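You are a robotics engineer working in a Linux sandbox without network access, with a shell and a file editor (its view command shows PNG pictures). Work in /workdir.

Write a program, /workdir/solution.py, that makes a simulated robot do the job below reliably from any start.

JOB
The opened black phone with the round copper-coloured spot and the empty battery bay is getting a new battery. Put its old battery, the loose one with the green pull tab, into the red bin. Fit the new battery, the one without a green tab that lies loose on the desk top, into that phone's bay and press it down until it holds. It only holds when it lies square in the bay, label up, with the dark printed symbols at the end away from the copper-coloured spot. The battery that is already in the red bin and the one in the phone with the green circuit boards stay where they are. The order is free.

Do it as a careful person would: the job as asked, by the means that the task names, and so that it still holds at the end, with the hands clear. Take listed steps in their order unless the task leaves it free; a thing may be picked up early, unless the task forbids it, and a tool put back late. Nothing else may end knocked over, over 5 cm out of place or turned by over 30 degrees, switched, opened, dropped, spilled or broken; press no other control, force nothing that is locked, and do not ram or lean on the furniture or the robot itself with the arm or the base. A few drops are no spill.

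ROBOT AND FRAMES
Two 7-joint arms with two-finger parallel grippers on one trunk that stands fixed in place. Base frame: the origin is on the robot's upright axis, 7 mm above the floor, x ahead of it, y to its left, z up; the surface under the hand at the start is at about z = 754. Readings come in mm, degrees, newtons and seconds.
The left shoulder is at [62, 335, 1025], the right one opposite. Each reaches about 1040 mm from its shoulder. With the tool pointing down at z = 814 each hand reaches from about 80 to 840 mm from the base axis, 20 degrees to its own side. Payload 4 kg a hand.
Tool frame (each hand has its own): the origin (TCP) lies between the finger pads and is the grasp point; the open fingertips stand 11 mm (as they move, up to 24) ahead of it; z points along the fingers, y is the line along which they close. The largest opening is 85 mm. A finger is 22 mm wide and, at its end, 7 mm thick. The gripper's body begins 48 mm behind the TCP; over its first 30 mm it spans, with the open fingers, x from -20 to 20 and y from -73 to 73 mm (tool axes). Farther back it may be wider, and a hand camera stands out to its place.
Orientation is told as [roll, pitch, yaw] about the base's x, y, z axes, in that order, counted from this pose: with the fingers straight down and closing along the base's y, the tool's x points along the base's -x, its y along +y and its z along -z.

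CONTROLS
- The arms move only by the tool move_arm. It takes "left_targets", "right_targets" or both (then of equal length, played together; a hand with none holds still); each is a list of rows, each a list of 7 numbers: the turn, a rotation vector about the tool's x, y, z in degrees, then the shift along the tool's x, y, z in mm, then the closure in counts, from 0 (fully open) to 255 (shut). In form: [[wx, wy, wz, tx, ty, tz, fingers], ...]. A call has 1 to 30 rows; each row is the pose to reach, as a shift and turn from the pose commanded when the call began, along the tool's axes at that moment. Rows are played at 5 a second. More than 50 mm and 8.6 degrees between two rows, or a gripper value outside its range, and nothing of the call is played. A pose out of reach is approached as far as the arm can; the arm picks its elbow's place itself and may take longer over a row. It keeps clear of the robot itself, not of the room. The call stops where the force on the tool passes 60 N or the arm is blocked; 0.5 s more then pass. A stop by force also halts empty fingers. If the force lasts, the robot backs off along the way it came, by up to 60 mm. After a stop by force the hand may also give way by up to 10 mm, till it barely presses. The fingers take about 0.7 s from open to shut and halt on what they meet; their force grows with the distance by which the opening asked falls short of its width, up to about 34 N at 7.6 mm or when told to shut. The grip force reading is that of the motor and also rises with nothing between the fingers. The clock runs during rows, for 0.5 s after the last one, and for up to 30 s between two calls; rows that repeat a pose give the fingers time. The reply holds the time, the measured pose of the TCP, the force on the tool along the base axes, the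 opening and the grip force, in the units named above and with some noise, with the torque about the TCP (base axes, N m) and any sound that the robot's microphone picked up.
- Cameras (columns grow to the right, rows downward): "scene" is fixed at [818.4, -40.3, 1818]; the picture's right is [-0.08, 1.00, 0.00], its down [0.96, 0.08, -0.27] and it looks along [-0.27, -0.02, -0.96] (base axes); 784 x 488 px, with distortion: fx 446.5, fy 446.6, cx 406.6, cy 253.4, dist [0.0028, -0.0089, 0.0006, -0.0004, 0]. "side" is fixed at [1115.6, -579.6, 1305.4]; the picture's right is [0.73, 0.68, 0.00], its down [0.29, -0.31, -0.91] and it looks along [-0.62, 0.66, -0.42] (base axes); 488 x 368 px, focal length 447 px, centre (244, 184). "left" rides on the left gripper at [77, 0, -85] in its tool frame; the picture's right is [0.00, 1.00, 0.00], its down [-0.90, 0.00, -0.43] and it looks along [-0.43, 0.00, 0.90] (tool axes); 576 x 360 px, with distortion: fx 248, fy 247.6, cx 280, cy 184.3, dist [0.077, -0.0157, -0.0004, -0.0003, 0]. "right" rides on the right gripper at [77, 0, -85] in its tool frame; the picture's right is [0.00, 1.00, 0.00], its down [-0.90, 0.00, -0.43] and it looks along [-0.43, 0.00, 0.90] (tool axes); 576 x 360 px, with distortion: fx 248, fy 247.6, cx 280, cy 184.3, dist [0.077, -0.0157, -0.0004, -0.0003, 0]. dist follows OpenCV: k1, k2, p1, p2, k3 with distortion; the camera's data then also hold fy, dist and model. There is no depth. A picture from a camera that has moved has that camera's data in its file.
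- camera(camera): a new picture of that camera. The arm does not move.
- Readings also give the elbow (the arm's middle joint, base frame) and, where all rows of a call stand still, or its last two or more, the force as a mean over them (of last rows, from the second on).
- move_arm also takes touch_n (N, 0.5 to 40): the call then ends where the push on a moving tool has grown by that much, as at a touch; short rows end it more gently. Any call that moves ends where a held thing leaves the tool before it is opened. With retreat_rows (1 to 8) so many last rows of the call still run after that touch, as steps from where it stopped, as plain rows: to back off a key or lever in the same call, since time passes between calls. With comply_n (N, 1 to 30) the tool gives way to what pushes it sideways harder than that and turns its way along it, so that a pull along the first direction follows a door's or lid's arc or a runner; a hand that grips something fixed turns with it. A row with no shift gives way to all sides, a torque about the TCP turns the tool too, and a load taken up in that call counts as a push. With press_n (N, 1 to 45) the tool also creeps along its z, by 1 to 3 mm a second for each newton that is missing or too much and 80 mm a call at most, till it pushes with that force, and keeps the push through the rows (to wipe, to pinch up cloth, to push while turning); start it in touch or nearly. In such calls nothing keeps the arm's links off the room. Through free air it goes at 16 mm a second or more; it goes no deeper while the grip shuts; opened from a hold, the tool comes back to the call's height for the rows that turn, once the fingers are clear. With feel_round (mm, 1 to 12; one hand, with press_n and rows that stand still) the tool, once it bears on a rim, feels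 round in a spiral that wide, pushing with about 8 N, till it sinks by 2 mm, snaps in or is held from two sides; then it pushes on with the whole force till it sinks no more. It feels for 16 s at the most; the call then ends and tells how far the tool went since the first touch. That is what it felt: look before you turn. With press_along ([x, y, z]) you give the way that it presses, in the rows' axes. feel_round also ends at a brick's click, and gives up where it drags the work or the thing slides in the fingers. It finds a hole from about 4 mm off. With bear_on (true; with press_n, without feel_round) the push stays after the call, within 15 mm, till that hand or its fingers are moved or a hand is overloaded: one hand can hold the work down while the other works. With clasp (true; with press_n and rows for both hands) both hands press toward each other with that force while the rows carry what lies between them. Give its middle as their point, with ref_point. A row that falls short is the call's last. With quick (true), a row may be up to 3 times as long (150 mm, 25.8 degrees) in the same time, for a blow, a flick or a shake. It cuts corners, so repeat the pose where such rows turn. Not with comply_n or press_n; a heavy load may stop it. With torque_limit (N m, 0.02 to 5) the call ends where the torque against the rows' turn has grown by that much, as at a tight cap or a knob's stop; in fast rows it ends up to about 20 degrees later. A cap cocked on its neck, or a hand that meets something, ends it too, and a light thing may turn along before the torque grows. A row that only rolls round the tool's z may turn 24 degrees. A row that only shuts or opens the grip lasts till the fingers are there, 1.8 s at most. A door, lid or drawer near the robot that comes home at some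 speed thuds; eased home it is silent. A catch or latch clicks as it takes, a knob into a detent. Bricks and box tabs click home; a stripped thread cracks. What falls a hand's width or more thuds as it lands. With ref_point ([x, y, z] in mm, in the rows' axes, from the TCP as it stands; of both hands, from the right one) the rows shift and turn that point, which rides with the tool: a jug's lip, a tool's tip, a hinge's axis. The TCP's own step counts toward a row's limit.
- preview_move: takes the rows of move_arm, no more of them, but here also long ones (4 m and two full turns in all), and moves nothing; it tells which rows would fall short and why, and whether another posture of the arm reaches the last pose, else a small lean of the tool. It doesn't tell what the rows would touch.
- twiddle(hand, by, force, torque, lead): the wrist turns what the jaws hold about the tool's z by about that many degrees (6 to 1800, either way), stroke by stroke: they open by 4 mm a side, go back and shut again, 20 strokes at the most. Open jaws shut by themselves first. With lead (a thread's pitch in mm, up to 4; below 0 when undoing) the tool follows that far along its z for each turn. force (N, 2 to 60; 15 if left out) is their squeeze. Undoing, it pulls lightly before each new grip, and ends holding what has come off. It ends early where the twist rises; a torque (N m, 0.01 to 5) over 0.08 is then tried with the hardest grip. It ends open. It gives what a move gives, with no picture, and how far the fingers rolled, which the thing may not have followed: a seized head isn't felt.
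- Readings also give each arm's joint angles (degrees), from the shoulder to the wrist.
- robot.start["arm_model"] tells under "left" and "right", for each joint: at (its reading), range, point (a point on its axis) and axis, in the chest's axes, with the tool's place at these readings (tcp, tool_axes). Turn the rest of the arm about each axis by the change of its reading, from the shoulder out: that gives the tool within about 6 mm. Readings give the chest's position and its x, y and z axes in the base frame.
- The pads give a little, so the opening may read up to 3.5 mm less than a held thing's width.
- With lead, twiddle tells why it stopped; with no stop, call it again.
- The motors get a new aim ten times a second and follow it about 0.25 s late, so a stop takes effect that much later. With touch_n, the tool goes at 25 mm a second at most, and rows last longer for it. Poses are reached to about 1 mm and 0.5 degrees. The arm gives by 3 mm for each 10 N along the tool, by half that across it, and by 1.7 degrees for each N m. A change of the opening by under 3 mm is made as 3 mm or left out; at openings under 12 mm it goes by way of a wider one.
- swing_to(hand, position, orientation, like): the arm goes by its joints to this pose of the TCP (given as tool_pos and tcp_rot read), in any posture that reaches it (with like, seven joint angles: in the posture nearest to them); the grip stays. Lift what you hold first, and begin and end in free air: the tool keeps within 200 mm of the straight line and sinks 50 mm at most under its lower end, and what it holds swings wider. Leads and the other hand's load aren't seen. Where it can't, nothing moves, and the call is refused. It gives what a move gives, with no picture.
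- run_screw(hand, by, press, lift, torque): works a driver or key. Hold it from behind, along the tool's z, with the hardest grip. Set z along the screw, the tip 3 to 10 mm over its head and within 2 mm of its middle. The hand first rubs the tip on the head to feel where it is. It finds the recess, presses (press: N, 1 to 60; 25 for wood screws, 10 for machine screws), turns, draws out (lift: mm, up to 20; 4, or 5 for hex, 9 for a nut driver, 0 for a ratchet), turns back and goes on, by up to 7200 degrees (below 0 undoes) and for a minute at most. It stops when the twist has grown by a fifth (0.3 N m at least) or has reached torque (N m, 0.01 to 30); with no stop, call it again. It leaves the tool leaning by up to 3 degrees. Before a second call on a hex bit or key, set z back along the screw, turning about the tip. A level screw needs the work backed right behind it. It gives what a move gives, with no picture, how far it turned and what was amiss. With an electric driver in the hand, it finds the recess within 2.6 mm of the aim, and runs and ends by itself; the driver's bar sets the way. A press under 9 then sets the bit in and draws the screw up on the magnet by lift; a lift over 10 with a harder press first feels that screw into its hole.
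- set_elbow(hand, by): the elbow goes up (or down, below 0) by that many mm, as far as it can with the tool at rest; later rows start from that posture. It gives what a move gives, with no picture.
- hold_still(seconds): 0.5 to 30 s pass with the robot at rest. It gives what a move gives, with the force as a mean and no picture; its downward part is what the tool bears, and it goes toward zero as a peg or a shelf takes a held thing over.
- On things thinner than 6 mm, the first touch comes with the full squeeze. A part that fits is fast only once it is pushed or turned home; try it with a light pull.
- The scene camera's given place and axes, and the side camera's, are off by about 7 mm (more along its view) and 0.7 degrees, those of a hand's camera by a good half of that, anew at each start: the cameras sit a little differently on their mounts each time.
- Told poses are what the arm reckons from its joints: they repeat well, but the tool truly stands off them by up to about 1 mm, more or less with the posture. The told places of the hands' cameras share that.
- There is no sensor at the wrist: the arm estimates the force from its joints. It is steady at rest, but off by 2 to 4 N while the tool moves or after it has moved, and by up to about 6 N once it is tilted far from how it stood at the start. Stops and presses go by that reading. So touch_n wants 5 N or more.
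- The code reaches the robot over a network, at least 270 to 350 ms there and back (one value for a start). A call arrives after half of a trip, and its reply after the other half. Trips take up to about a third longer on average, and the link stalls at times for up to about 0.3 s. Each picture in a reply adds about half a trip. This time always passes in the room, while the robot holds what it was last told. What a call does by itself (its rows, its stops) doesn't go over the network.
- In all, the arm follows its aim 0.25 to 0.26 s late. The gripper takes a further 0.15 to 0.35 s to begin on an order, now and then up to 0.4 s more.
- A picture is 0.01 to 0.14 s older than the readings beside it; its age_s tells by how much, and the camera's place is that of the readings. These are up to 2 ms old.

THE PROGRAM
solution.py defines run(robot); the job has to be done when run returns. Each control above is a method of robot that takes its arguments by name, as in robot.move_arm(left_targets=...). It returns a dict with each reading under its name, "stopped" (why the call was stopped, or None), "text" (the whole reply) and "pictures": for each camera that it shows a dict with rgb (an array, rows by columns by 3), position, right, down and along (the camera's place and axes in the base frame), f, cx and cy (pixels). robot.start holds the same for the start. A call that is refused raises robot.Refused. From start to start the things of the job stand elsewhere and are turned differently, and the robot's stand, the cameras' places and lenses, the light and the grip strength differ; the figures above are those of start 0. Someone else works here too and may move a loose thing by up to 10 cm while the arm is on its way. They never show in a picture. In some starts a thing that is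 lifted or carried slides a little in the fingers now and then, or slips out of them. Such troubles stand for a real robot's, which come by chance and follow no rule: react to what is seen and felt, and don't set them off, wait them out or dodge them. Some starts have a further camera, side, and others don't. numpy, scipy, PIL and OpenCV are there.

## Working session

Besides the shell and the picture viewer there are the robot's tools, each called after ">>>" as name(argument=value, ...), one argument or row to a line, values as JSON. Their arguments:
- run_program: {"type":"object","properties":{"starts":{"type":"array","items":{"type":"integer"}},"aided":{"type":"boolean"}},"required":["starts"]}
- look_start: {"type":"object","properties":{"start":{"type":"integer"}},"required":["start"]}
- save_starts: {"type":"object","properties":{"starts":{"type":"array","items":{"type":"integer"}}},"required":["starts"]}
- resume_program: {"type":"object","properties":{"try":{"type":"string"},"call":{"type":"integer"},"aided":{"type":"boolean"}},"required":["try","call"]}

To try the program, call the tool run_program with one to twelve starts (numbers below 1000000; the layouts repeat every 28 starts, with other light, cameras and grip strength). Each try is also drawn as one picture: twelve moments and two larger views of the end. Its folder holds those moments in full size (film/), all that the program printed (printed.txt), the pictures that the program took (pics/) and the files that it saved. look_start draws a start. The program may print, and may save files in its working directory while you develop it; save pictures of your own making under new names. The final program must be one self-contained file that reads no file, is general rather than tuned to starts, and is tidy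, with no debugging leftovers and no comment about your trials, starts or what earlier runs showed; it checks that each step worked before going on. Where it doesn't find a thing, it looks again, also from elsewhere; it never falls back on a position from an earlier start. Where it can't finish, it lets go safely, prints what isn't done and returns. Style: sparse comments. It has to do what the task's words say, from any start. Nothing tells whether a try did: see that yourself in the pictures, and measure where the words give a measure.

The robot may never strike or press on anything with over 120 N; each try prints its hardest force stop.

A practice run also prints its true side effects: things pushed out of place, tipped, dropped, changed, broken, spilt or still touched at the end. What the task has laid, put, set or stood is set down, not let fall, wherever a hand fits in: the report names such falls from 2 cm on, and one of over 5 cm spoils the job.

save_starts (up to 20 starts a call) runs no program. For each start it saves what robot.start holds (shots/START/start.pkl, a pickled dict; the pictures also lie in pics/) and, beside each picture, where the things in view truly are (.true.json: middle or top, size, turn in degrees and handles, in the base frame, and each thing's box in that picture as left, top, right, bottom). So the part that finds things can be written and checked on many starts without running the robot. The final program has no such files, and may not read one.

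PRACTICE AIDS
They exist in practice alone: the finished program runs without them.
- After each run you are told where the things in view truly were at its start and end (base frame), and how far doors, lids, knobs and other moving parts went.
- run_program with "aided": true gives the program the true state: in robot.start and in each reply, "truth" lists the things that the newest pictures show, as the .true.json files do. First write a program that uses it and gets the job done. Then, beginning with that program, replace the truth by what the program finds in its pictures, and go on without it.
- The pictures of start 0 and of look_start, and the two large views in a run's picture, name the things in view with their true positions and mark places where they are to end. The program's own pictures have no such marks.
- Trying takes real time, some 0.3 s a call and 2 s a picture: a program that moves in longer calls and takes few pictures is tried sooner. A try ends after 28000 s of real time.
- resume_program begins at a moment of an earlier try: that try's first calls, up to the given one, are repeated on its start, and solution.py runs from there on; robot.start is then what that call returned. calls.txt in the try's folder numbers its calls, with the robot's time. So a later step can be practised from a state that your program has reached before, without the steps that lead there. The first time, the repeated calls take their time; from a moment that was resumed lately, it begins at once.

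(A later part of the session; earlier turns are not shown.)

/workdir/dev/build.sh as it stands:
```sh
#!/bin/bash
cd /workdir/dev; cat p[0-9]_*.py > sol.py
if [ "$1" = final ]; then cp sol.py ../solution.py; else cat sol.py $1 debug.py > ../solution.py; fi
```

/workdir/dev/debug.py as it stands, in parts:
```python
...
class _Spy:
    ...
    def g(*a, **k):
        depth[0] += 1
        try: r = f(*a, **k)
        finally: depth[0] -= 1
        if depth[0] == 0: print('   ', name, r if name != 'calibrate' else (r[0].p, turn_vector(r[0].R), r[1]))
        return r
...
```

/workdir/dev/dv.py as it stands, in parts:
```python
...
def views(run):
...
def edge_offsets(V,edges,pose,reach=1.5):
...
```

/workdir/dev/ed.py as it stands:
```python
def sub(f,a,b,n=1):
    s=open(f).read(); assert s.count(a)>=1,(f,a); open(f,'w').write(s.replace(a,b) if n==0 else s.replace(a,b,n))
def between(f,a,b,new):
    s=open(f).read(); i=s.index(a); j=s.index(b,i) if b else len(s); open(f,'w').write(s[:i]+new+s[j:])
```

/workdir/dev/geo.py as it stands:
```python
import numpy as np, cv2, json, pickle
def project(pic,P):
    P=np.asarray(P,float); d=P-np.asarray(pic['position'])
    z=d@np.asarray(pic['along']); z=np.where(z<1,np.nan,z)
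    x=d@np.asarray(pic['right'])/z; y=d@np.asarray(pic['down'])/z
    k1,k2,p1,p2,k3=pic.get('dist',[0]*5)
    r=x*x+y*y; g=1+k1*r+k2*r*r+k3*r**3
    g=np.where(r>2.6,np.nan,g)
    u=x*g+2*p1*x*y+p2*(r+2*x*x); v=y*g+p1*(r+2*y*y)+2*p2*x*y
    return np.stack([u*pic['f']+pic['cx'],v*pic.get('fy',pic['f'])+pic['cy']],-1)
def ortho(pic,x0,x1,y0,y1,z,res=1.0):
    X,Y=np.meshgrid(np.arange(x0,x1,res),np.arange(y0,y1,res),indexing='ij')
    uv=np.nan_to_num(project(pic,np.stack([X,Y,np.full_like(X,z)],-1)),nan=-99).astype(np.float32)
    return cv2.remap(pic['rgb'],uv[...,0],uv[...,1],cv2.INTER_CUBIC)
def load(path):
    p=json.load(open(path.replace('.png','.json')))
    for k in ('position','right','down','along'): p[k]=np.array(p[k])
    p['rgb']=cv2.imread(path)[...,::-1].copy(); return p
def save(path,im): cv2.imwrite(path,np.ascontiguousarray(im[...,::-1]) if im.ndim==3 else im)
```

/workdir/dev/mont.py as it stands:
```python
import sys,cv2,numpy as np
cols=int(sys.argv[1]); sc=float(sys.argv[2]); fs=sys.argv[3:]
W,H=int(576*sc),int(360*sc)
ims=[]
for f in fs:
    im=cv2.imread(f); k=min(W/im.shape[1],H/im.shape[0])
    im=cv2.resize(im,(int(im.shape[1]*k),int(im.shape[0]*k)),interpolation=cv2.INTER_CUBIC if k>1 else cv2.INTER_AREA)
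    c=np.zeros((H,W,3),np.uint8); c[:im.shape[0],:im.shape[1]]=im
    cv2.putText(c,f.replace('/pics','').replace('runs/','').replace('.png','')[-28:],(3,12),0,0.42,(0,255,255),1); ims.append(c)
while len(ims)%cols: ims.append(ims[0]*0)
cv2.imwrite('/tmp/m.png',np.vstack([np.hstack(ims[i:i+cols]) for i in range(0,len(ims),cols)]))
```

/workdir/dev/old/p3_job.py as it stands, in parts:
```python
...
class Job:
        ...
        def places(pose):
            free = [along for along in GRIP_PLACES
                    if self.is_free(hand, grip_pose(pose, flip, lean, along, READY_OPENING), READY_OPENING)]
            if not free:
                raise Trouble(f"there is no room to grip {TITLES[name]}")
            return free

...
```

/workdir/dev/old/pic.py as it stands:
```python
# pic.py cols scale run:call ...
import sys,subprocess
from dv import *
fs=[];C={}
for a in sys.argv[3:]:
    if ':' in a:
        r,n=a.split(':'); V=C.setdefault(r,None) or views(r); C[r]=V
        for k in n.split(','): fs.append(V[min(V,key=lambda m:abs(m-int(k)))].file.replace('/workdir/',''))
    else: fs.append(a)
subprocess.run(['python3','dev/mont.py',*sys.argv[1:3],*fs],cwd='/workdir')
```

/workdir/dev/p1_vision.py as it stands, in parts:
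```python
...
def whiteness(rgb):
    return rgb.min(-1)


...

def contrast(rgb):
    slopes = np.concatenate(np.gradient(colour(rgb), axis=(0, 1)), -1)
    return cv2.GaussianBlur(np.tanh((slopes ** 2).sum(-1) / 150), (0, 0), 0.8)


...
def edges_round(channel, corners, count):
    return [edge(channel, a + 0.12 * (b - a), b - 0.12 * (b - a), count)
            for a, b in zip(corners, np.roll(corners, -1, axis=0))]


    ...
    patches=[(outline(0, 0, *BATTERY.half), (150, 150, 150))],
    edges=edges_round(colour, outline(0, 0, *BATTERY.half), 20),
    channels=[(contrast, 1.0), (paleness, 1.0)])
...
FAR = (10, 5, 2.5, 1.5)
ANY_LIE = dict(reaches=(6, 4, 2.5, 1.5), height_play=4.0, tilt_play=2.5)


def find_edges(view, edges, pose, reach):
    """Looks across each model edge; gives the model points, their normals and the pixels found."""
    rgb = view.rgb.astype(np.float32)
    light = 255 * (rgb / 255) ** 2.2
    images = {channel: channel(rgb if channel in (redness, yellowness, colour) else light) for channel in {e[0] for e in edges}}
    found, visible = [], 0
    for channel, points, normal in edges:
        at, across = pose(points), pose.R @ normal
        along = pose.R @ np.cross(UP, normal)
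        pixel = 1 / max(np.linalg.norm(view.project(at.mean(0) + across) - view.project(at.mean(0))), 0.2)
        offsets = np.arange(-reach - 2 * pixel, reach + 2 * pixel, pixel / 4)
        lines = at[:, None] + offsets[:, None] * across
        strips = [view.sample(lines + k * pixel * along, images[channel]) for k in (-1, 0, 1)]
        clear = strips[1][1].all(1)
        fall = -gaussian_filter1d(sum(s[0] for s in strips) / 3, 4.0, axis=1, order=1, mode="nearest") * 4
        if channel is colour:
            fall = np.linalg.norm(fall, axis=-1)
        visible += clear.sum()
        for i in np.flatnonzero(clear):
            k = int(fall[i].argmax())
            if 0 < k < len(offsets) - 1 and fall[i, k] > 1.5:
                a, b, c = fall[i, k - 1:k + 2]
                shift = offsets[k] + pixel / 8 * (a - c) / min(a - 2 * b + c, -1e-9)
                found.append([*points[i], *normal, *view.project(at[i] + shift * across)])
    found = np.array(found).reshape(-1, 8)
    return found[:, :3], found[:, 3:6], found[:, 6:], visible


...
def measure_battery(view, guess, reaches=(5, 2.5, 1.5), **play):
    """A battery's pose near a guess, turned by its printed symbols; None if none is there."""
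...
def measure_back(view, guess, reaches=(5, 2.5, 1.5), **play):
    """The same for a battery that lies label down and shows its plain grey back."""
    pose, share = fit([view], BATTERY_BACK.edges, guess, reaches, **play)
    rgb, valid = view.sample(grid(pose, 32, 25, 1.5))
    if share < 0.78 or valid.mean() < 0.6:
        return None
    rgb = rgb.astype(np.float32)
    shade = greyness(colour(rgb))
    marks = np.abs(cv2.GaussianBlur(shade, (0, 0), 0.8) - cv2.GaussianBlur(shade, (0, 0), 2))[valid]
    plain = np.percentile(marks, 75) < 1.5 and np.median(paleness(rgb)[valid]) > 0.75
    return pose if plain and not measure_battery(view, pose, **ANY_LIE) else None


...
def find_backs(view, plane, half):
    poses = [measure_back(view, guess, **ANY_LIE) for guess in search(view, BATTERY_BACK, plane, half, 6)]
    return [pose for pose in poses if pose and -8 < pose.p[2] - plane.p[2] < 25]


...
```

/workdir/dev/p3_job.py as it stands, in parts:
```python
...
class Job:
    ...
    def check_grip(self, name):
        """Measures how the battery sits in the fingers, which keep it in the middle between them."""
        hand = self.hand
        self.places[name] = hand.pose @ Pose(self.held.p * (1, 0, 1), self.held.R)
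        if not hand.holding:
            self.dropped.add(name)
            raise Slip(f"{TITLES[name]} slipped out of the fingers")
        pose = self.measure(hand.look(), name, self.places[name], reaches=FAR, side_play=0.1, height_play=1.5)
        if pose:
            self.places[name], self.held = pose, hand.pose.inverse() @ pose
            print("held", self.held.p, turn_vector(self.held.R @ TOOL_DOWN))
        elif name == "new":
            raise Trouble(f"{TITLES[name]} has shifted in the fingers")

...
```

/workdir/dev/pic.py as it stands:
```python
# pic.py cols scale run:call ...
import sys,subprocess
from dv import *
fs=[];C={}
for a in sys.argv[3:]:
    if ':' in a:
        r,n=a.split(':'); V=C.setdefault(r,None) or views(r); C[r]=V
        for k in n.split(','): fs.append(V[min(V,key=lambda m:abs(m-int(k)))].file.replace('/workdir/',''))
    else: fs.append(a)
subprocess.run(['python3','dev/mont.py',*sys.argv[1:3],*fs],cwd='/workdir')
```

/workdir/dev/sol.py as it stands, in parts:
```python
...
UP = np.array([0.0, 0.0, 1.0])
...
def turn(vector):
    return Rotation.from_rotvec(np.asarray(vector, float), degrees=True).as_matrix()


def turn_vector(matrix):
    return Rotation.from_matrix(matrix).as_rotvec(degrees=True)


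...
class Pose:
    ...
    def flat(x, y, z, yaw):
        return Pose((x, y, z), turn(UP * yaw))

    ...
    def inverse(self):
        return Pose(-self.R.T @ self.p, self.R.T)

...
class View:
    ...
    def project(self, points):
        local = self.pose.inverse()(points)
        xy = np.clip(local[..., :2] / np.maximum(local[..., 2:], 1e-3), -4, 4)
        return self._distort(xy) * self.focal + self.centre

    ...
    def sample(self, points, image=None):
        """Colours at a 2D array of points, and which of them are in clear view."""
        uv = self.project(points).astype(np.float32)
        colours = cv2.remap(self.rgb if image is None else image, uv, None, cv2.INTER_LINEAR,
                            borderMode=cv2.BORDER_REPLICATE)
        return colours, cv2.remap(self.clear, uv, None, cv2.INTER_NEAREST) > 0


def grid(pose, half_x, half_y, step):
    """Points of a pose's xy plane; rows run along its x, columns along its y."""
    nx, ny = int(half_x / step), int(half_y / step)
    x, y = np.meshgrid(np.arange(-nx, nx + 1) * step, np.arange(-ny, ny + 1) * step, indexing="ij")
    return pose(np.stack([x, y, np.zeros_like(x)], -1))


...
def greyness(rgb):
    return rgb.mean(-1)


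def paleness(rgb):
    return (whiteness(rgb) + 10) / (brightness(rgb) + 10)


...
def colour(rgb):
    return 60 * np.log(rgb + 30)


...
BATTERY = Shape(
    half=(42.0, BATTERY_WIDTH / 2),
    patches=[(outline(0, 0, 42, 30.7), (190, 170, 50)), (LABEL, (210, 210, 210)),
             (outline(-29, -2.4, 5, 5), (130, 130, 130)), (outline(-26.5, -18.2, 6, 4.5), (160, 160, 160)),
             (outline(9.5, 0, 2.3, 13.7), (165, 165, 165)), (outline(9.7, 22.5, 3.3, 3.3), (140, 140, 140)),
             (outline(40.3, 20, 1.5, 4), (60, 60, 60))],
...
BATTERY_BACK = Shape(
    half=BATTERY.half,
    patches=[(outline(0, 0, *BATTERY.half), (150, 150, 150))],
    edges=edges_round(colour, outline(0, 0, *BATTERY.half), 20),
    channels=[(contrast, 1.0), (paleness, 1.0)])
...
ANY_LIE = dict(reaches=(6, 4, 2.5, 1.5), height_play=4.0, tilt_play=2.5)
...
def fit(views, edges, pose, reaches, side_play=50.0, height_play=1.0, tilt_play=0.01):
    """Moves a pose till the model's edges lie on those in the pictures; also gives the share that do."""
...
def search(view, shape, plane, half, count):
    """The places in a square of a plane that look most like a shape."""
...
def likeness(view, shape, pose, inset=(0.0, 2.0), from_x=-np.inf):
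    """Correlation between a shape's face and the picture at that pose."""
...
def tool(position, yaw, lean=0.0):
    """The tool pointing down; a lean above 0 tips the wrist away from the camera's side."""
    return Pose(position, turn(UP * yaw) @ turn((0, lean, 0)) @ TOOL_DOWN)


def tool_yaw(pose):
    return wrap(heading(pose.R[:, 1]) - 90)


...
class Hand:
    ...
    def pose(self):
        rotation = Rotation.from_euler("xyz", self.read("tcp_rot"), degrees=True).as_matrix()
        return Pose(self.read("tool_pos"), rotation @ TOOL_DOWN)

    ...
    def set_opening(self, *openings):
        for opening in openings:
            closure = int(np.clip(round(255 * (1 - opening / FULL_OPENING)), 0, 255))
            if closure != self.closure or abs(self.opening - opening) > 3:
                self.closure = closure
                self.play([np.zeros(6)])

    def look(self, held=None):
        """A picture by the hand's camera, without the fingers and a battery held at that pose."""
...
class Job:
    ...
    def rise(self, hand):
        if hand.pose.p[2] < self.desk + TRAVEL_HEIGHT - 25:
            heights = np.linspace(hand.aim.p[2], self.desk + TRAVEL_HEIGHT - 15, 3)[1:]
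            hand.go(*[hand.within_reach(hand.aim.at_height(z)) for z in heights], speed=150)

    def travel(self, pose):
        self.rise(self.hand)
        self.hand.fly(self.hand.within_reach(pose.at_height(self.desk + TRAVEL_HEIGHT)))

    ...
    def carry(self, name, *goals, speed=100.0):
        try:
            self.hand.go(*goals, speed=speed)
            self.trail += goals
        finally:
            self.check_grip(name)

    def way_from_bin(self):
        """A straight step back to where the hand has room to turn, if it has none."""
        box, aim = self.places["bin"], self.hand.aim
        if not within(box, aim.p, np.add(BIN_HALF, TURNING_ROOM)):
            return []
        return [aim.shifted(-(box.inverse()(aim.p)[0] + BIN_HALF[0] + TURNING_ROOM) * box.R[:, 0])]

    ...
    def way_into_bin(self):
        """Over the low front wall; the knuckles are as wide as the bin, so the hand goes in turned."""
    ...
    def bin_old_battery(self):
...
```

View /tmp/m.png

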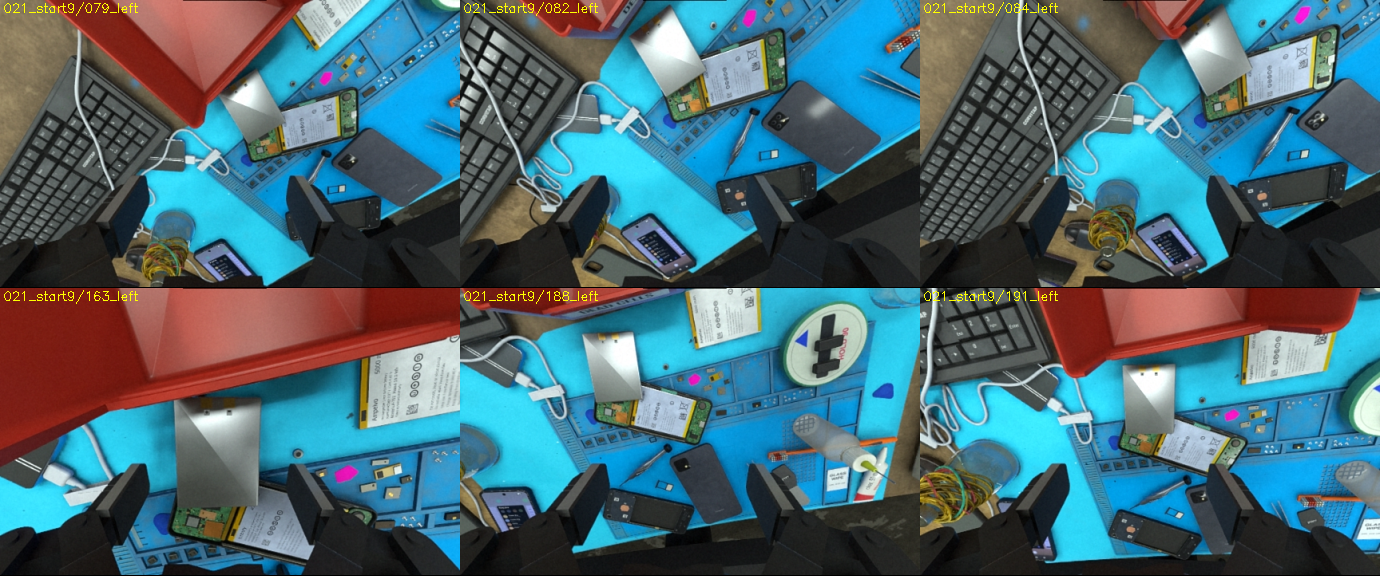

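```bash
cd /workdir/dev && cat > t_b.py <<'E'
from dv import *
V=views('021_start9')
P1=Pose((646.4,9.8,771),turn(UP*-8)); P2=Pose((642,13,773),turn(UP*-5))
def multi(ns,p):
    return fit([V[n] for n in ns],BATTERY_BACK.edges,p,(6,4,2.5,1.5),height_play=20,tilt_play=15)
def sees(n,p):
    return V[n].sample(grid(p,42,31,4))[1].mean()>0.9
N1=[n for n in V if n<93 and n>14 and sees(n,P1)]; N2=[n for n in V if 105<n<132 and sees(n,P2)]
P1,s=multi(N1,P1); print(P1,s); P2,s=multi(N2,P2); print(P2,s)
pickle.dump([(n,V[n],P1) for n in N1]+[(n,V[n],P2) for n in N2],open('/tmp/backs.pkl','wb'))
for i,e,x,per in edge_offsets([V[n] for n in N1],BATTERY_BACK.edges,P1): print(i,x)
for n,P in [(n,P1) for n in N1[::2]]+[(n,P2) for n in N2[:6]]:
    v=V[n]; out=[]
    for hp,tp in ((4,2.5),(10,8)):
        p,sh=fit([v],BATTERY_BACK.edges,Pose.flat(*P.p,P.yaw),(6,4,2.5,1.5),height_play=hp,tilt_play=tp); d=P.inverse()@p
        out.append('sh %.2f z %.1f tilt %.1f |'%(sh,d.p[2],d.tilt))
    rgb,valid=v.sample(grid(P,32,25,1.5)); rgb=rgb.astype(np.float32); shade=greyness(colour(rgb))
    marks=np.abs(cv2.GaussianBlur(shade,(0,0),0.8)-cv2.GaussianBlur(shade,(0,0),2))[valid]
    G=search(v,BATTERY_BACK,Pose((*P.p[:2],765)),130,8); ds=[np.linalg.norm(v.project(g.p)-v.project(P.p)) for g in G] or [99]
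    print(n,int(v.pose.p[2]),*out,'marks %.2f pale %.2f'%(np.percentile(marks,75),np.median(paleness(rgb))),'rank',np.argmin(ds),round(min(ds)))
E
python3 t_b.py
```

```text
<[646.58   9.94 770.48] yaw -8.09 tilt 12.1> 0.8156827399729608
<[641.78  13.24 771.93] yaw -3.75 tilt 13.7> 0.9109375
0 [ 0.07 -0.26]
1 [-0.15 -0.19]
2 [-0.08 -0.25]
3 [-0.06  0.  ]
17 1056 sh 1.00 z -9.1 tilt 1.9 | sh 1.00 z -8.8 tilt 1.3 | marks 0.60 pale 0.95 rank 1 6
23 1047 sh 0.90 z 1.7 tilt 6.8 | sh 0.89 z 0.7 tilt 3.0 | marks 1.16 pale 0.94 rank 0 7
27 1046 sh 0.99 z 0.3 tilt 6.0 | sh 0.96 z 0.2 tilt 2.1 | marks 0.96 pale 0.94 rank 0 7
33 1071 sh 0.81 z 2.1 tilt 10.4 | sh 0.84 z 9.8 tilt 11.2 | marks 0.58 pale 0.92 rank 0 4
37 1024 sh 0.82 z -3.1 tilt 9.8 | sh 0.78 z -1.1 tilt 13.3 | marks 0.77 pale 0.92 rank 1 7
43 1053 sh 1.00 z -4.5 tilt 1.1 | sh 1.00 z -4.0 tilt 0.4 | marks 0.55 pale 0.92 rank 1 7
49 1095 sh 0.97 z -4.9 tilt 4.8 | sh 0.96 z -4.4 tilt 2.7 | marks 0.74 pale 0.92 rank 0 3
56 1096 sh 0.99 z -3.7 tilt 2.6 | sh 0.99 z -0.8 tilt 0.8 | marks 0.91 pale 0.95 rank 0 5
60 1045 sh 0.95 z -5.4 tilt 9.6 | sh 0.99 z -3.0 tilt 3.2 | marks 0.88 pale 0.94 rank 0 3
64 1048 sh 0.93 z 2.5 tilt 8.5 | sh 0.94 z 0.2 tilt 4.6 | marks 0.93 pale 0.94 rank 0 3
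72 1096 sh 0.97 z -5.0 tilt 4.7 | sh 0.96 z -3.9 tilt 2.4 | marks 0.74 pale 0.92 rank 1 3
79 1096 sh 0.99 z -3.8 tilt 2.7 | sh 0.99 z -1.0 tilt 0.9 | marks 0.70 pale 0.95 rank 0 5
83 1045 sh 0.95 z -5.2 tilt 9.6 | sh 0.99 z -2.7 tilt 2.8 | marks 0.82 pale 0.95 rank 0 3
90 937 sh 0.89 z 0.0 tilt 2.9 | sh 0.75 z 4.1 tilt 10.1 | marks 1.27 pale 0.94 rank 0 9
109 1046 sh 0.76 z -4.9 tilt 15.3 | sh 0.72 z -4.3 tilt 18.2 | marks 0.90 pale 0.94 rank 0 4
113 1045 sh 0.96 z -2.8 tilt 7.4 | sh 0.97 z -0.7 tilt 2.2 | marks 0.74 pale 0.94 rank 0 5
115 1045 sh 0.89 z -3.0 tilt 10.9 | sh 0.91 z -4.8 tilt 4.3 | marks 0.69 pale 0.94 rank 0 2
118 1005 sh 0.68 z -0.8 tilt 11.9 | sh 0.69 z 4.9 tilt 16.4 | marks 0.90 pale 0.94 rank 0 5
121 1045 sh 0.71 z -6.3 tilt 15.4 | sh 0.71 z -5.9 tilt 19.0 | marks 0.80 pale 0.94 rank 0 4
126 1044 sh 0.97 z -3.0 tilt 6.6 | sh 1.00 z -0.6 tilt 2.0 | marks 0.75 pale 0.94 rank 0 5
```

```bash
cd /workdir/dev && python3 - <<'E'
from ed import *
sub('p1_vision.py','''    pose, share = fit([view], BATTERY_BACK.edges, guess, reaches, **play)
''','''    pose, share = max((fit([view], BATTERY_BACK.edges, guess @ tip, reaches, **play) for tip in TIPS),
                      key=lambda result: result[1])
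''')
sub('p1_vision.py','''ANY_LIE = dict(reaches=(6, 4, 2.5, 1.5), height_play=4.0, tilt_play=2.5)
''','''ANY_LIE = dict(reaches=(6, 4, 2.5, 1.5), height_play=8.0, tilt_play=5.0)
TIPS = [Pose(R=turn((*tip, 0))) for tip in ((0, 0), (0, 12), (0, -12), (12, 0), (-12, 0))]
''')
sub('p3_job.py','reaches=FAR, side_play=0.1, height_play=1.5)','**HELD)')
sub('p1_vision.py','TIPS = [','HELD = dict(reaches=FAR, side_play=0.1, height_play=1.5, tilt_play=2.5)\nTIPS = [')
E
./build.sh; cat > t_b2.py <<'E'
from dv import *
from multiprocessing import Pool
def one(a):
    n,v,P=a
    f=find_backs(v,Pose((*P.p[:2],765)),130)
    return f"{n}:"+','.join('%.0f/%.0f'%(np.linalg.norm((P.inverse()@p).p),(P.inverse()@p).tilt) for p in f)
print(*Pool(4).map(one,pickle.load(open('/tmp/backs.pkl','rb'))))
E
time python3 t_b2.py
cat > t_tilt.py <<'E'
from dv import *
import re,sys,os
from multiprocessing import Pool
def one(d):
    run=os.path.basename(d); V=views(run); n=None; out=[]; T={}
    for l in open(d+'/log.txt'):
        m=re.match(r'  #(\d+) cam',l)
        if m: n=int(m.group(1))
        m=re.match(r'\s+TRUE (green-tab|new) battery \[(.*)\] (\S+) (\S+)',l)
        if m: T[m.group(1)]=(np.array(m.group(2).split(','),float),float(m.group(4)))
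        m=re.match(r'    measure_battery <\[(.*)\] yaw (\S+)',l)
        if m and V[n].w>80:
            g=Pose.flat(*map(float,m.group(1).split()),float(m.group(2))); t=min(T.values(),key=lambda t:np.linalg.norm(t[0]-g.p)); r=[V[n].tool.p[2]-g.p[2],t[1]]
            for hp,tp in ((4,2.5),(8,5),(12,8)):
                p=measure_battery(V[n],g,reaches=(6,4,2.5,1.5),height_play=hp,tilt_play=tp); r.append(p.tilt-t[1] if p else np.nan)
            out.append(r)
    return out
A=np.array(sum(Pool(4).map(one,sorted(glob.glob('/workdir/runs/018*')+glob.glob('/workdir/runs/020*'))),[]))
for lo,hi in ((0,50),(50,100),(100,200)):
    for flat in (True,False):
        a=A[(A[:,0]>lo)&(A[:,0]<hi)&((A[:,1]<2)==flat)][:,2:]; print(lo,flat,len(a),np.isnan(a).sum(0),np.sqrt(np.nanmean(a**2,0)),np.nanmax(abs(a),0))
E
python3 t_tilt.py
```

```text
17:12/2 19:9/20 23: 25:2/2 27: 29:8/19 33:3/4 35:7/2 37:7/2 39:7/1 43:5/1 47:1/5 49:6/3 54:6/11 56:3/2 58:6/18 60:4/5 62: 64: 70:1/5 72:8/5 77:2/4 79:3/2 81: 83:4/5 88:79/39 90: 92: 109:2/16 113: 115:4/5 118: 121:3/15 126: 128:5/5 131:
0 True 99 [0 0 0] [0.38 0.4  0.41] [0.85 0.87 0.87]
0 False 20 [0 0 0] [0.37 0.38 0.38] [0.72 0.73 0.73]
50 True 57 [0 0 0] [0.72 0.8  0.82] [1.27 1.4  1.45]
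50 False 24 [0 0 0] [0.85 2.19 2.61] [1.64 5.69 6.64]
100 True 57 [0 0 0] [1.03 1.28 1.36] [2.34 2.61 2.67]
100 False 24 [0 0 0] [3.08 1.86 2.43] [6.18 4.85 4.92]
real	0m52.795s
user	1m33.175s
sys	0m10.220s
```

```bash
cd /workdir/dev && cat > t_b3.py <<'E'
from dv import *
ims=[]
for n,v,P in pickle.load(open('/tmp/backs.pkl','rb')):
    if n not in (23,27,64,90,113,118,109,29): continue
    R=[fit([v],BATTERY_BACK.edges,Pose.flat(*P.p,P.yaw)@t,**ANY_LIE) for t in TIPS]
    b=measure_battery(v,P,**ANY_LIE)
    print(n,['%.2f/%.0f'%(s,(P.inverse()@p).tilt) for p,s in R],b and (round(likeness(v,BATTERY,b),2),round(likeness(v,BATTERY,b,(7,4)),2)))
    ims.append(v.sample(grid(P,55,42,0.45))[0])
cv2.imwrite('/tmp/m.png',np.hstack(ims)[...,::-1])
E
python3 t_b3.py
```

```text
23 ['0.86/3', '0.89/3', '0.89/5', '0.89/5', '0.85/20'] None
27 ['0.97/3', '0.96/1', '0.97/5', '0.97/3', '0.97/3'] None
29 ['0.89/8', '0.89/4', '0.76/13', '0.89/8', '0.90/9'] None
64 ['0.94/6', '0.95/2', '0.72/14', '0.94/5', '0.94/8'] None
90 ['0.79/4', '0.80/4', '0.45/23', '0.81/7', '0.85/5'] None
109 ['0.78/17', '0.82/16', '0.68/21', '0.74/16', '0.68/21'] None
113 ['0.97/3', '0.94/14', '0.89/20', '0.97/3', '0.93/21'] None
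118 ['0.70/11', '0.69/9', '0.72/12', '0.69/17', '0.68/12'] None
```

View /tmp/m.png

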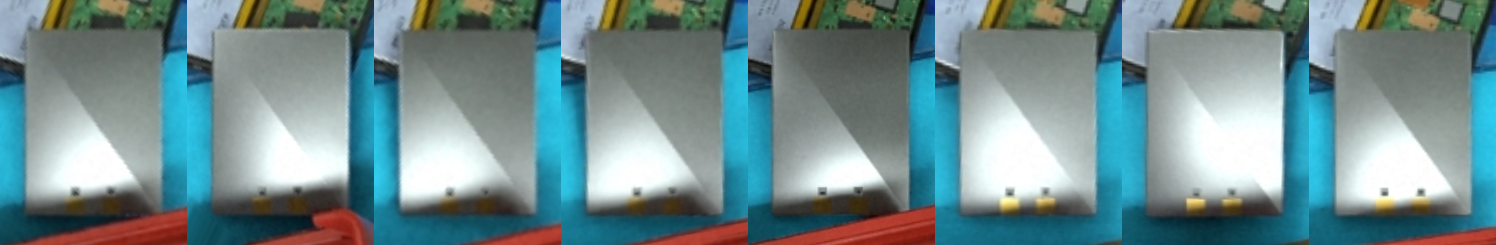

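```bash
cd /workdir/dev && python3 - <<'E'
from ed import *
sub('p1_vision.py','''def contrast(rgb):''','''def silveriness(rgb):
    return colour(np.minimum(whiteness(rgb), 150)) + 100 * paleness(rgb)


def contrast(rgb):''')
sub('p1_vision.py','edges_round(colour,','edges_round(silveriness,')
sub('p1_vision.py','''    images = {channel: channel(rgb if channel in (redness, yellowness, colour) else light) for channel in {e[0] for e in edges}}''','''    images = {channel: channel(rgb if channel in (redness, yellowness, silveriness) else light)
              for channel in {e[0] for e in edges}}''')
sub('p1_vision.py','''        if channel is colour:
            fall = np.linalg.norm(fall, axis=-1)
''','')
E
./build.sh; time python3 t_b2.py; python3 t_b3.py
```

```text
17:8/4 19: 23:6/18 25:1/2 27:2/2 29:2/5 33:5/2,137/10 35:9/3 37:7/3 39:6/5 43:4/3 47:1/5 49:3/3 54:3/8 56:1/1 58:8/15 60:0/2 62: 64:1/5 70:3/0 72:3/3 77:1/1 79:3/2 81:8/16 83:1/4 88:1/4 90: 92: 109:1/9 113:0/4 115:2/4 118:0/4 121:1/5 126:1/3 128:2/2 131:1/7
23 ['0.99/2', '0.99/2', '0.99/4', '0.99/6', '0.97/11'] None
27 ['0.95/2', '0.94/2', '0.95/4', '0.95/2', '0.95/1'] None
29 ['0.99/5', '0.99/2', '0.99/8', '0.99/4', '0.99/7'] None
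64 ['0.97/5', '0.97/1', '0.97/8', '0.97/3', '0.97/7'] None
90 ['0.95/1', '0.95/2', '0.95/1', '0.95/1', '0.94/4'] None
109 ['1.00/9', '0.99/4', '0.99/13', '1.00/7', '0.95/14'] None
113 ['1.00/4', '0.99/2', '0.97/6', '1.00/3', '1.00/4'] None
118 ['0.96/7', '0.96/5', '0.96/9', '0.99/5', '0.95/12'] None
real	1m37.106s
user	3m3.219s
sys	0m7.637s
```

```bash
cd /workdir/dev && python3 - <<'E'
from ed import *
sub('p1_vision.py','''    pose, share = max((fit([view], BATTERY_BACK.edges, guess @ tip, reaches, **play) for tip in TIPS),
                      key=lambda result: result[1])
''','''    pose, share = fit([view], BATTERY_BACK.edges, guess, reaches, **play)
''')
between('p1_vision.py','TIPS = [','\n\ndef find_edges','')
E
cat > x5.py <<'E'


class _End(Exception): pass
def _put(self):
    hand, box = self.hand, self.places['bin']
    before, raised, over = self.way_into_bin()
    self.carry("old", *self.way_from_bin(), before)
    y = round(self.trail[0].p[1])
    d = min({108: -38, 158: -28, 203: -18, 167: -9, 123: -1}.items(), key=lambda kv: abs(kv[0] - y))[1]
    xa, xb = (box.inverse()((p @ self.held).p)[0] + 117 for p in (raised, over))
    s = (d - xa) / (xb - xa)
    self.carry("old", raised, Pose(raised.p + s * (over.p - raised.p), raised.R @ turn(s * turn_vector(raised.R.T @ over.R))))
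    hand.set_opening(85); hand.look(); self.held = None; self.rise(hand)
    for shift in ((0, 0), (-90, 0), (-150, 0), (-90, 80)):
        self.travel(tool(self.places['old'].p + (*shift, 0), tool_yaw(hand.aim)) @ Pose((-40, 0, 0))); hand.look()
    print('Done', d, self.robot.T['green-tab battery'], box)
    raise _End
Job.put_in_bin = _put
def run(robot):
    try: Job(robot).bin_old_battery()
    except _End: pass
E
./build.sh x5.py
```

```text
(no output)
```

>>> run_program(
  starts=[18,20,22,23,25],
  aided=true,
)

```text
start 18: the program ran to its end; ended at 106 s after 60 calls; force stops 0; side effects: none; picture: runs/023_start18/film.png
truly, at the start (base frame, mm): green-tab battery middle [491.0, 108.0, 754.0], turned -90.0 degrees; red battery bin middle [806.0, -104.0, 817.0], turned -91.0 degrees; opened black phone middle [372.0, -25.0, 758.0], turned -30.0 degrees; needle cap middle [485.0, -310.0, 869.0], turned -90.0 degrees; spirit bottle cap middle [571.0, 194.0, 857.0], turned -90.0 degrees; needle bottle middle [485.0, -310.0, 806.0], turned -90.0 degrees; grey back shell middle [403.0, -144.0, 758.0], turned -78.0 degrees; silicone repair mat middle [459.0, -160.0, 755.0], turned -90.0 degrees; steel tweezers middle [383.0, -241.0, 759.0], turned -68.0 degrees; tweezer leg middle [378.0, -249.0, 759.0], turned to -0.0 degrees (shut 0.0, open 4.0); precision screwdriver swivel cap middle [499.0, -97.0, 762.0], turned to -0.0 degrees (shut 0.0, open 360.0); SIM card middle [417.0, -77.0, 755.0], turned -35.0 degrees; flat pry tool middle [368.0, -289.0, 756.0], turned -64.0 degrees; earpiece speaker middle [535.0, -190.0, 755.0], turned -97.0 degrees; speaker cover middle [338.0, -84.0, 761.0], turned -30.0 degrees; SIM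 tray middle [422.0, -69.0, 756.0], turned -35.0 degrees
truly, at the end (base frame, mm): green-tab battery middle [648.0, -102.0, 785.0], turned -137.0 degrees; red battery bin middle [806.0, -104.0, 817.0], turned -91.0 degrees; opened black phone middle [372.0, -25.0, 758.0], turned -30.0 degrees; charging port middle [535.0, 2.0, 756.0], turned -90.0 degrees; charging port middle [535.0, -17.0, 756.0], turned -71.0 degrees; charging port middle [535.0, 23.0, 756.0], turned -73.0 degrees; shield can middle [554.0, -9.0, 755.0], turned -94.0 degrees; shield can middle [553.0, -20.0, 755.0], turned -87.0 degrees; charging port middle [535.0, -36.0, 756.0], turned -107.0 degrees; blue opening pick middle [575.0, -6.0, 755.0], turned 10.0 degrees; charging port middle [535.0, -55.0, 756.0], turned -86.0 degrees; precision screwdriver middle [471.0, -44.0, 761.0], turned -62.0 degrees; camera bracket middle [516.0, -77.0, 755.0], turned -87.0 degrees; opened green-board phone middle [564.0, -93.0, 761.0], turned -29.0 degrees; precision screwdriver swivel cap middle [499.0, -97.0, 762.0], turned to -0.0 degrees (shut 0.0, open 360.0); silver battery middle [558.0, -106.0, 762.0], turned -29.0 degrees
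truly, parts that move: tweezer leg turns from 0 (shut) to 4 (open) degrees: -0 at the start, -0 to -0 on the way, -0 at the end; precision screwdriver swivel cap turns from 0 (shut) to 360 (open) degrees: -0 at the start, -0 to -0 on the way, -0 at the end; left mouse button slides from 0 (shut) to 1 (open) mm: -0 at the start, -0 to -0 on the way, -0 at the end; mouse wheel turns from 0 (shut) to 360 (open) degrees: -0 at the start, -0 to -0 on the way, -0 at the end; right mouse button slides from 0 (shut) to 1 (open) mm: -0 at the start, -0 to -0 on the way, -0 at the end; board holder jaw slides from 0 (shut) to 26 (open) mm: -0 at the start, -0 to -0 on the way, -0 at the end; green battery pull tab turns from 0 (shut) to 150 (open) degrees: 7.9 at the start, 7 to 7.9 on the way, 7 at the end; pad Enter key slides from 0 (shut) to 2 (open) mm: -0 at the start, -0 to -0 on the way, -0 at the end
Done -38 ([648.0, -102.0, 785.0], -137.0, 43) <[ 807.15 -103.63  879.98] yaw -1.37 tilt 0.0>

start 20: the program ran to its end; ended at 100 s after 56 calls; force stops 0; side effects: none; picture: runs/023_start20/film.png
truly, at the start (base frame, mm): green-tab battery middle [491.0, 158.0, 765.0], turned -90.0 degrees; red battery bin middle [806.0, -54.0, 828.0], turned -91.0 degrees; opened black phone middle [373.0, 26.0, 769.0], turned -30.0 degrees; needle cap middle [486.0, -260.0, 881.0], turned -90.0 degrees; needle bottle middle [486.0, -260.0, 817.0], turned -90.0 degrees; tweezer leg middle [379.0, -198.0, 770.0], turned to -0.0 degrees (shut 0.0, open 4.0); steel tweezers middle [384.0, -191.0, 770.0], turned -68.0 degrees; flat pry tool middle [369.0, -239.0, 767.0], turned -64.0 degrees; grey back shell middle [404.0, -94.0, 770.0], turned -78.0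 degrees; orange toothbrush middle [441.0, -289.0, 776.0], turned 88.0 degrees; silicone repair mat middle [459.0, -110.0, 766.0], turned -90.0 degrees; earpiece speaker middle [536.0, -192.0, 767.0], turned -91.0 degrees; earpiece speaker middle [536.0, -140.0, 767.0], turned -96.0 degrees; blue opening pick middle [445.0, -312.0, 766.0], turned 110.0 degrees; precision screwdriver swivel cap middle [499.0, -47.0, 773.0], turned to -0.0 degrees (shut 0.0, open 360.0); wipe sachet middle [370.0, -311.0, 767.0], turned -89.0 degrees
truly, at the end (base frame, mm): green-tab battery middle [649.0, -72.0, 768.0], turned -163.0 degrees; red battery bin middle [806.0, -54.0, 828.0], turned -91.0 degrees; opened black phone middle [373.0, 26.0, 769.0], turned -30.0 degrees; charging port middle [536.0, 53.0, 767.0], turned -90.0 degrees; charging port middle [536.0, 33.0, 767.0], turned -71.0 degrees; shield can middle [554.0, 41.0, 767.0], turned -94.0 degrees; charging port middle [536.0, 74.0, 767.0], turned -72.0 degrees; shield can middle [553.0, 30.0, 767.0], turned -87.0 degrees; charging port middle [536.0, 14.0, 767.0], turned -107.0 degrees; blue opening pick middle [576.0, 44.0, 766.0], turned 10.0 degrees; charging port middle [536.0, -5.0, 767.0], turned -86.0 degrees; precision screwdriver middle [471.0, 7.0, 772.0], turned -62.0 degrees; camera bracket middle [517.0, -26.0, 767.0], turned -87.0 degrees; opened green-board phone middle [564.0, -42.0, 772.0], turned -29.0 degrees; white cord wrap middle [622.0, 92.0, 767.0], turned -89.0 degrees; precision screwdriver swivel cap middle [499.0, -47.0, 773.0], turned to -0.0 degrees (shut 0.0, open 360.0)
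truly, parts that move: tweezer leg turns from 0 (shut) to 4 (open) degrees: -0 at the start, -0 to -0 on the way, -0 at the end; precision screwdriver swivel cap turns from 0 (shut) to 360 (open) degrees: -0 at the start, -0 to -0 on the way, -0 at the end; left mouse button slides from 0 (shut) to 1 (open) mm: -0 at the start, -0 to -0 on the way, -0 at the end; mouse wheel turns from 0 (shut) to 360 (open) degrees: -0 at the start, -0 to -0 on the way, -0 at the end; green battery pull tab turns from 0 (shut) to 150 (open) degrees: 7.9 at the start, 6.4 to 7.9 on the way, 6.4 at the end; pad Enter key slides from 0 (shut) to 2 (open) mm: -0 at the start, -0 to -0 on the way, -0 at the end; pad plus key slides from 0 (shut) to 2 (open) mm: -0 at the start, -0 to -0 on the way, -0 at the end; pad minus key slides from 0 (shut) to 2 (open) mm: -0 at the start, -0 to -0 on the way, -0 at the end
Done -28 ([649.0, -72.0, 768.0], -163.0, 3) <[806.17 -53.54 891.57] yaw -1.17 tilt 0.0>

start 22: the program ran to its end; ended at 97 s after 56 calls; force stops 0; side effects: none; picture: runs/023_start22/film.png
truly, at the start (base frame, mm): green-tab battery middle [501.0, 203.0, 767.0], turned -87.0 degrees; red battery bin middle [826.0, 6.0, 830.0], turned -88.0 degrees; opened black phone middle [389.0, 65.0, 771.0], turned -28.0 degrees; needle cap middle [516.0, -215.0, 882.0], turned -87.0 degrees; steel tweezers middle [411.0, -151.0, 772.0], turned -65.0 degrees; tweezer leg middle [406.0, -158.0, 772.0], turned to -0.0 degrees (shut 0.0, open 4.0); needle bottle middle [516.0, -215.0, 819.0], turned -87.0 degrees; grey back shell middle [426.0, -53.0, 771.0], turned -75.0 degrees; flat pry tool middle [398.0, -199.0, 769.0], turned -61.0 degrees;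 speaker cover middle [358.0, 5.0, 774.0], turned -28.0 degrees; board cover middle [415.0, 113.0, 774.0], turned -28.0 degrees; spirit bottle cap middle [577.0, 293.0, 870.0], turned -87.0 degrees; silicone repair mat middle [482.0, -66.0, 768.0], turned -87.0 degrees; SIM card middle [436.0, 15.0, 768.0], turned -32.0 degrees; orange toothbrush middle [472.0, -246.0, 777.0], turned 91.0 degrees; wipe sachet middle [402.0, -271.0, 768.0], turned -86.0 degrees
truly, at the end (base frame, mm): green-tab battery middle [697.0, -3.0, 812.0], turned -105.0 degrees; red battery bin middle [826.0, 6.0, 830.0], turned -88.0 degrees; opened black phone middle [389.0, 65.0, 771.0], turned -28.0 degrees; shield can middle [570.0, 89.0, 768.0], turned -91.0 degrees; charging port middle [551.0, 100.0, 769.0], turned -87.0 degrees; charging port middle [550.0, 121.0, 769.0], turned -70.0 degrees; shield can middle [569.0, 78.0, 768.0], turned -84.0 degrees; charging port middle [552.0, 80.0, 769.0], turned -68.0 degrees; blue opening pick middle [591.0, 93.0, 768.0], turned 13.0 degrees; charging port middle [553.0, 61.0, 769.0], turned -104.0 degrees; charging port middle [553.0, 42.0, 769.0], turned -83.0 degrees; white cord wrap middle [635.0, 143.0, 769.0], turned -86.0 degrees; spirit bottle cap middle [577.0, 293.0, 870.0], turned -87.0 degrees; opened green-board phone middle [584.0, 6.0, 774.0], turned -26.0 degrees; precision screwdriver middle [489.0, 51.0, 774.0], turned -60.0 degrees; camera bracket middle [536.0, 20.0, 768.0], turned -84.0 degrees
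truly, parts that move: tweezer leg turns from 0 (shut) to 4 (open) degrees: -0 at the start, -0 to -0 on the way, -0 at the end; left mouse button slides from 0 (shut) to 1 (open) mm: -0 at the start, -0 to -0 on the way, -0 at the end; mouse wheel turns from 0 (shut) to 360 (open) degrees: -0 at the start, -0 to -0 on the way, -0 at the end; right mouse button slides from 0 (shut) to 1 (open) mm: -0 at the start, -0 to -0 on the way, -0 at the end; heat plate dial turns from 0 (shut) to 240 (open) degrees: 0 at the start, 0 to 0 on the way, 0 at the end; precision screwdriver swivel cap turns from 0 (shut) to 360 (open) degrees: -0 at the start, -0 to -0 on the way, -0 at the end; pad plus key slides from 0 (shut) to 2 (open) mm: -0 at the start, -0 to -0 on the way, -0 at the end; pad Enter key slides from 0 (shut) to 2 (open) mm: -0 at the start, -0 to -0 on the way, -0 at the end
Done -18 ([697.0, -3.0, 812.0], -105.0, 65) <[826.78   7.05 891.27] yaw 1.42 tilt 0.0>

start 23: the program ran to its end; ended at 99 s after 56 calls; force stops 0; side effects: none; picture: runs/023_start23/film.png
truly, at the start (base frame, mm): green-tab battery middle [478.0, 167.0, 769.0], turned -91.0 degrees; red battery bin middle [792.0, -47.0, 832.0], turned -92.0 degrees; opened black phone middle [359.0, 36.0, 773.0], turned -31.0 degrees; needle cap middle [469.0, -251.0, 884.0], turned -91.0 degrees; spirit bottle cap middle [559.0, 253.0, 872.0], turned -91.0 degrees; needle bottle middle [469.0, -251.0, 821.0], turned -91.0 degrees; glass spirit bottle middle [559.0, 253.0, 821.0], turned -91.0 degrees; phone side key middle [392.0, 231.0, 772.0], slid to -0.0 (shut 0.0, open 1.0); cased phone middle [395.0, 271.0, 771.0], turned -103.0 degrees; green battery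 pull tab middle [485.0, 143.0, 772.0], turned to 7.9 degrees (shut 0.0, open 150.0); grey back shell middle [389.0, -84.0, 773.0], turned -79.0 degrees; silicone repair mat middle [444.0, -100.0, 770.0], turned -91.0 degrees; steel tweezers middle [368.0, -181.0, 774.0], turned -69.0 degrees; tweezer leg middle [363.0, -188.0, 774.0], turned to -0.0 degrees (shut 0.0, open 4.0); board cover middle [387.0, 82.0, 776.0], turned -31.0 degrees; earpiece speaker middle [520.0, -131.0, 770.0], turned -97.0 degrees
truly, at the end (base frame, mm): green-tab battery middle [665.0, -50.0, 816.0], turned -105.0 degrees; red battery bin middle [792.0, -47.0, 832.0], turned -92.0 degrees; opened black phone middle [359.0, 36.0, 773.0], turned -31.0 degrees; shield can middle [540.0, 50.0, 770.0], turned -94.0 degrees; charging port middle [522.0, 61.0, 771.0], turned -90.0 degrees; shield can middle [539.0, 39.0, 770.0], turned -88.0 degrees; blue opening pick middle [562.0, 53.0, 770.0], turned 9.0 degrees; charging port middle [522.0, 42.0, 771.0], turned -72.0 degrees; charging port middle [522.0, 82.0, 771.0], turned -73.0 degrees; charging port middle [522.0, 23.0, 771.0], turned -107.0 degrees; charging port middle [521.0, 4.0, 771.0], turned -86.0 degrees; white cord wrap middle [608.0, 100.0, 771.0], turned -89.0 degrees; opened green-board phone middle [550.0, -34.0, 776.0], turned -30.0 degrees; precision screwdriver middle [457.0, 16.0, 776.0], turned -63.0 degrees; spirit bottle cap middle [559.0, 253.0, 872.0], turned -91.0 degrees; camera bracket middle [502.0, -17.0, 770.0], turned -88.0 degrees
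truly, parts that move: phone side key slides from 0 (shut) to 1 (open) mm: -0 at the start, -0 to -0 on the way, -0 at the end; green battery pull tab turns from 0 (shut) to 150 (open) degrees: 7.9 at the start, 7.2 to 7.9 on the way, 7.2 at the end; tweezer leg turns from 0 (shut) to 4 (open) degrees: -0 at the start, -0 to -0 on the way, -0 at the end; left mouse button slides from 0 (shut) to 1 (open) mm: -0 at the start, -0 to -0 on the way, -0 at the end; mouse wheel turns from 0 (shut) to 360 (open) degrees: -0 at the start, -0 to -0 on the way, -0 at the end; right mouse button slides from 0 (shut) to 1 (open) mm: -0 at the start, -0 to -0 on the way, -0 at the end; boom lamp switch turns from -12 (shut) to 12 (open) degrees: -12 at the start, -12 to -12 on the way, -12 at the end; precision screwdriver swivel cap turns from 0 (shut) to 360 (open) degrees: -0 at the start, -0 to -0 on the way, -0 at the end
Done -9 ([665.0, -50.0, 816.0], -105.0, 70) <[791.22 -47.14 893.38] yaw -1.95 tilt 0.0>

start 25: the program ran to its end; ended at 101 s after 56 calls; force stops 0; side effects: none; picture: runs/023_start25/film.png
truly, at the start (base frame, mm): green-tab battery middle [482.0, 123.0, 765.0], turned -93.0 degrees; red battery bin middle [785.0, -106.0, 828.0], turned -94.0 degrees; opened black phone middle [356.0, -3.0, 769.0], turned -33.0 degrees; spirit bottle cap middle [566.0, 204.0, 868.0], turned -93.0 degrees; glass spirit bottle middle [566.0, 204.0, 817.0], turned -93.0 degrees; green battery pull tab middle [488.0, 98.0, 768.0], turned to 7.9 degrees (shut 0.0, open 150.0); board cover middle [386.0, 42.0, 772.0], turned -33.0 degrees; charging port middle [522.0, 36.0, 767.0], turned -76.0 degrees; cased phone middle [404.0, 230.0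, 768.0], turned -106.0 degrees; needle cap middle [454.0, -294.0, 880.0], turned -93.0 degrees; charging port middle [521.0, 15.0, 767.0], turned -93.0 degrees; precision screwdriver middle [454.0, -28.0, 772.0], turned -65.0 degrees; charging port middle [520.0, -5.0, 767.0], turned -74.0 degrees; charging port middle [519.0, -24.0, 767.0], turned -110.0 degrees; blue opening pick middle [560.0, 4.0, 766.0], turned 7.0 degrees; SIM tray middle [404.0, -50.0, 767.0], turned -38.0 degrees
truly, at the end (base frame, mm): green-tab battery middle [656.0, -105.0, 811.0], turned -112.0 degrees; red battery bin middle [785.0, -106.0, 828.0], turned -94.0 degrees; opened black phone middle [356.0, -3.0, 769.0], turned -33.0 degrees; shield can middle [539.0, 2.0, 766.0], turned -97.0 degrees; shield can middle [537.0, -9.0, 766.0], turned -90.0 degrees; blue opening pick middle [560.0, 4.0, 766.0], turned 7.0 degrees; charging port middle [521.0, 15.0, 767.0], turned -93.0 degrees; charging port middle [520.0, -5.0, 767.0], turned -74.0 degrees; charging port middle [519.0, -24.0, 767.0], turned -110.0 degrees; charging port middle [522.0, 36.0, 767.0], turned -76.0 degrees; charging port middle [517.0, -43.0, 767.0], turned -89.0 degrees; opened green-board phone middle [544.0, -82.0, 772.0], turned -32.0 degrees; white cord wrap middle [609.0, 49.0, 767.0], turned -92.0 degrees; camera bracket middle [497.0, -63.0, 766.0], turned -90.0 degrees; silver battery middle [538.0, -95.0, 773.0], turned -32.0 degrees; precision screwdriver middle [454.0, -28.0, 772.0], turned -65.0 degrees
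truly, parts that move: green battery pull tab turns from 0 (shut) to 150 (open) degrees: 7.9 at the start, 6.9 to 7.9 on the way, 6.9 at the end; left mouse button slides from 0 (shut) to 1 (open) mm: -0 at the start, -0 to -0 on the way, -0 at the end; mouse wheel turns from 0 (shut) to 360 (open) degrees: -0 at the start, -0 to -0 on the way, -0 at the end; right mouse button slides from 0 (shut) to 1 (open) mm: -0 at the start, -0 to -0 on the way, -0 at the end; record book cover turns from 0 (shut) to 185 (open) degrees: -0 at the start, -0 to -0 on the way, -0 at the end; board holder jaw slides from 0 (shut) to 26 (open) mm: -0 at the start, -0 to -0 on the way, -0 at the end; boom lamp switch turns from -12 (shut) to 12 (open) degrees: -12 at the start, -12 to -12 on the way, -12 at the end; pad plus key slides from 0 (shut) to 2 (open) mm: -0 at the start, -0 to -0 on the way, -0 at the end
Done -1 ([656.0, -105.0, 811.0], -112.0, 66) <[ 784.76 -106.62  890.02] yaw -4.31 tilt 0.0>
```

```bash
cd /workdir/dev && python3 pic.py 3 0.8 023_start18:52,54,56 023_start22:48,52,54; grep -c . ../runs/023_start18/log.txt; tail -n 22 ../runs/023_start18/calls.txt | head -12 | tr '\n' ' '
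```

```text
91
39 76.4 s move_arm 40 77.9 s move_arm 41 79.5 s move_arm 42 81.0 s move_arm 43 81.3 s camera 44 83.4 s move_arm 45 83.8 s camera 46 88.0 s move_arm 47 88.3 s camera 48 91.4 s move_arm 49 91.7 s camera 50 93.5 s move_arm 
```

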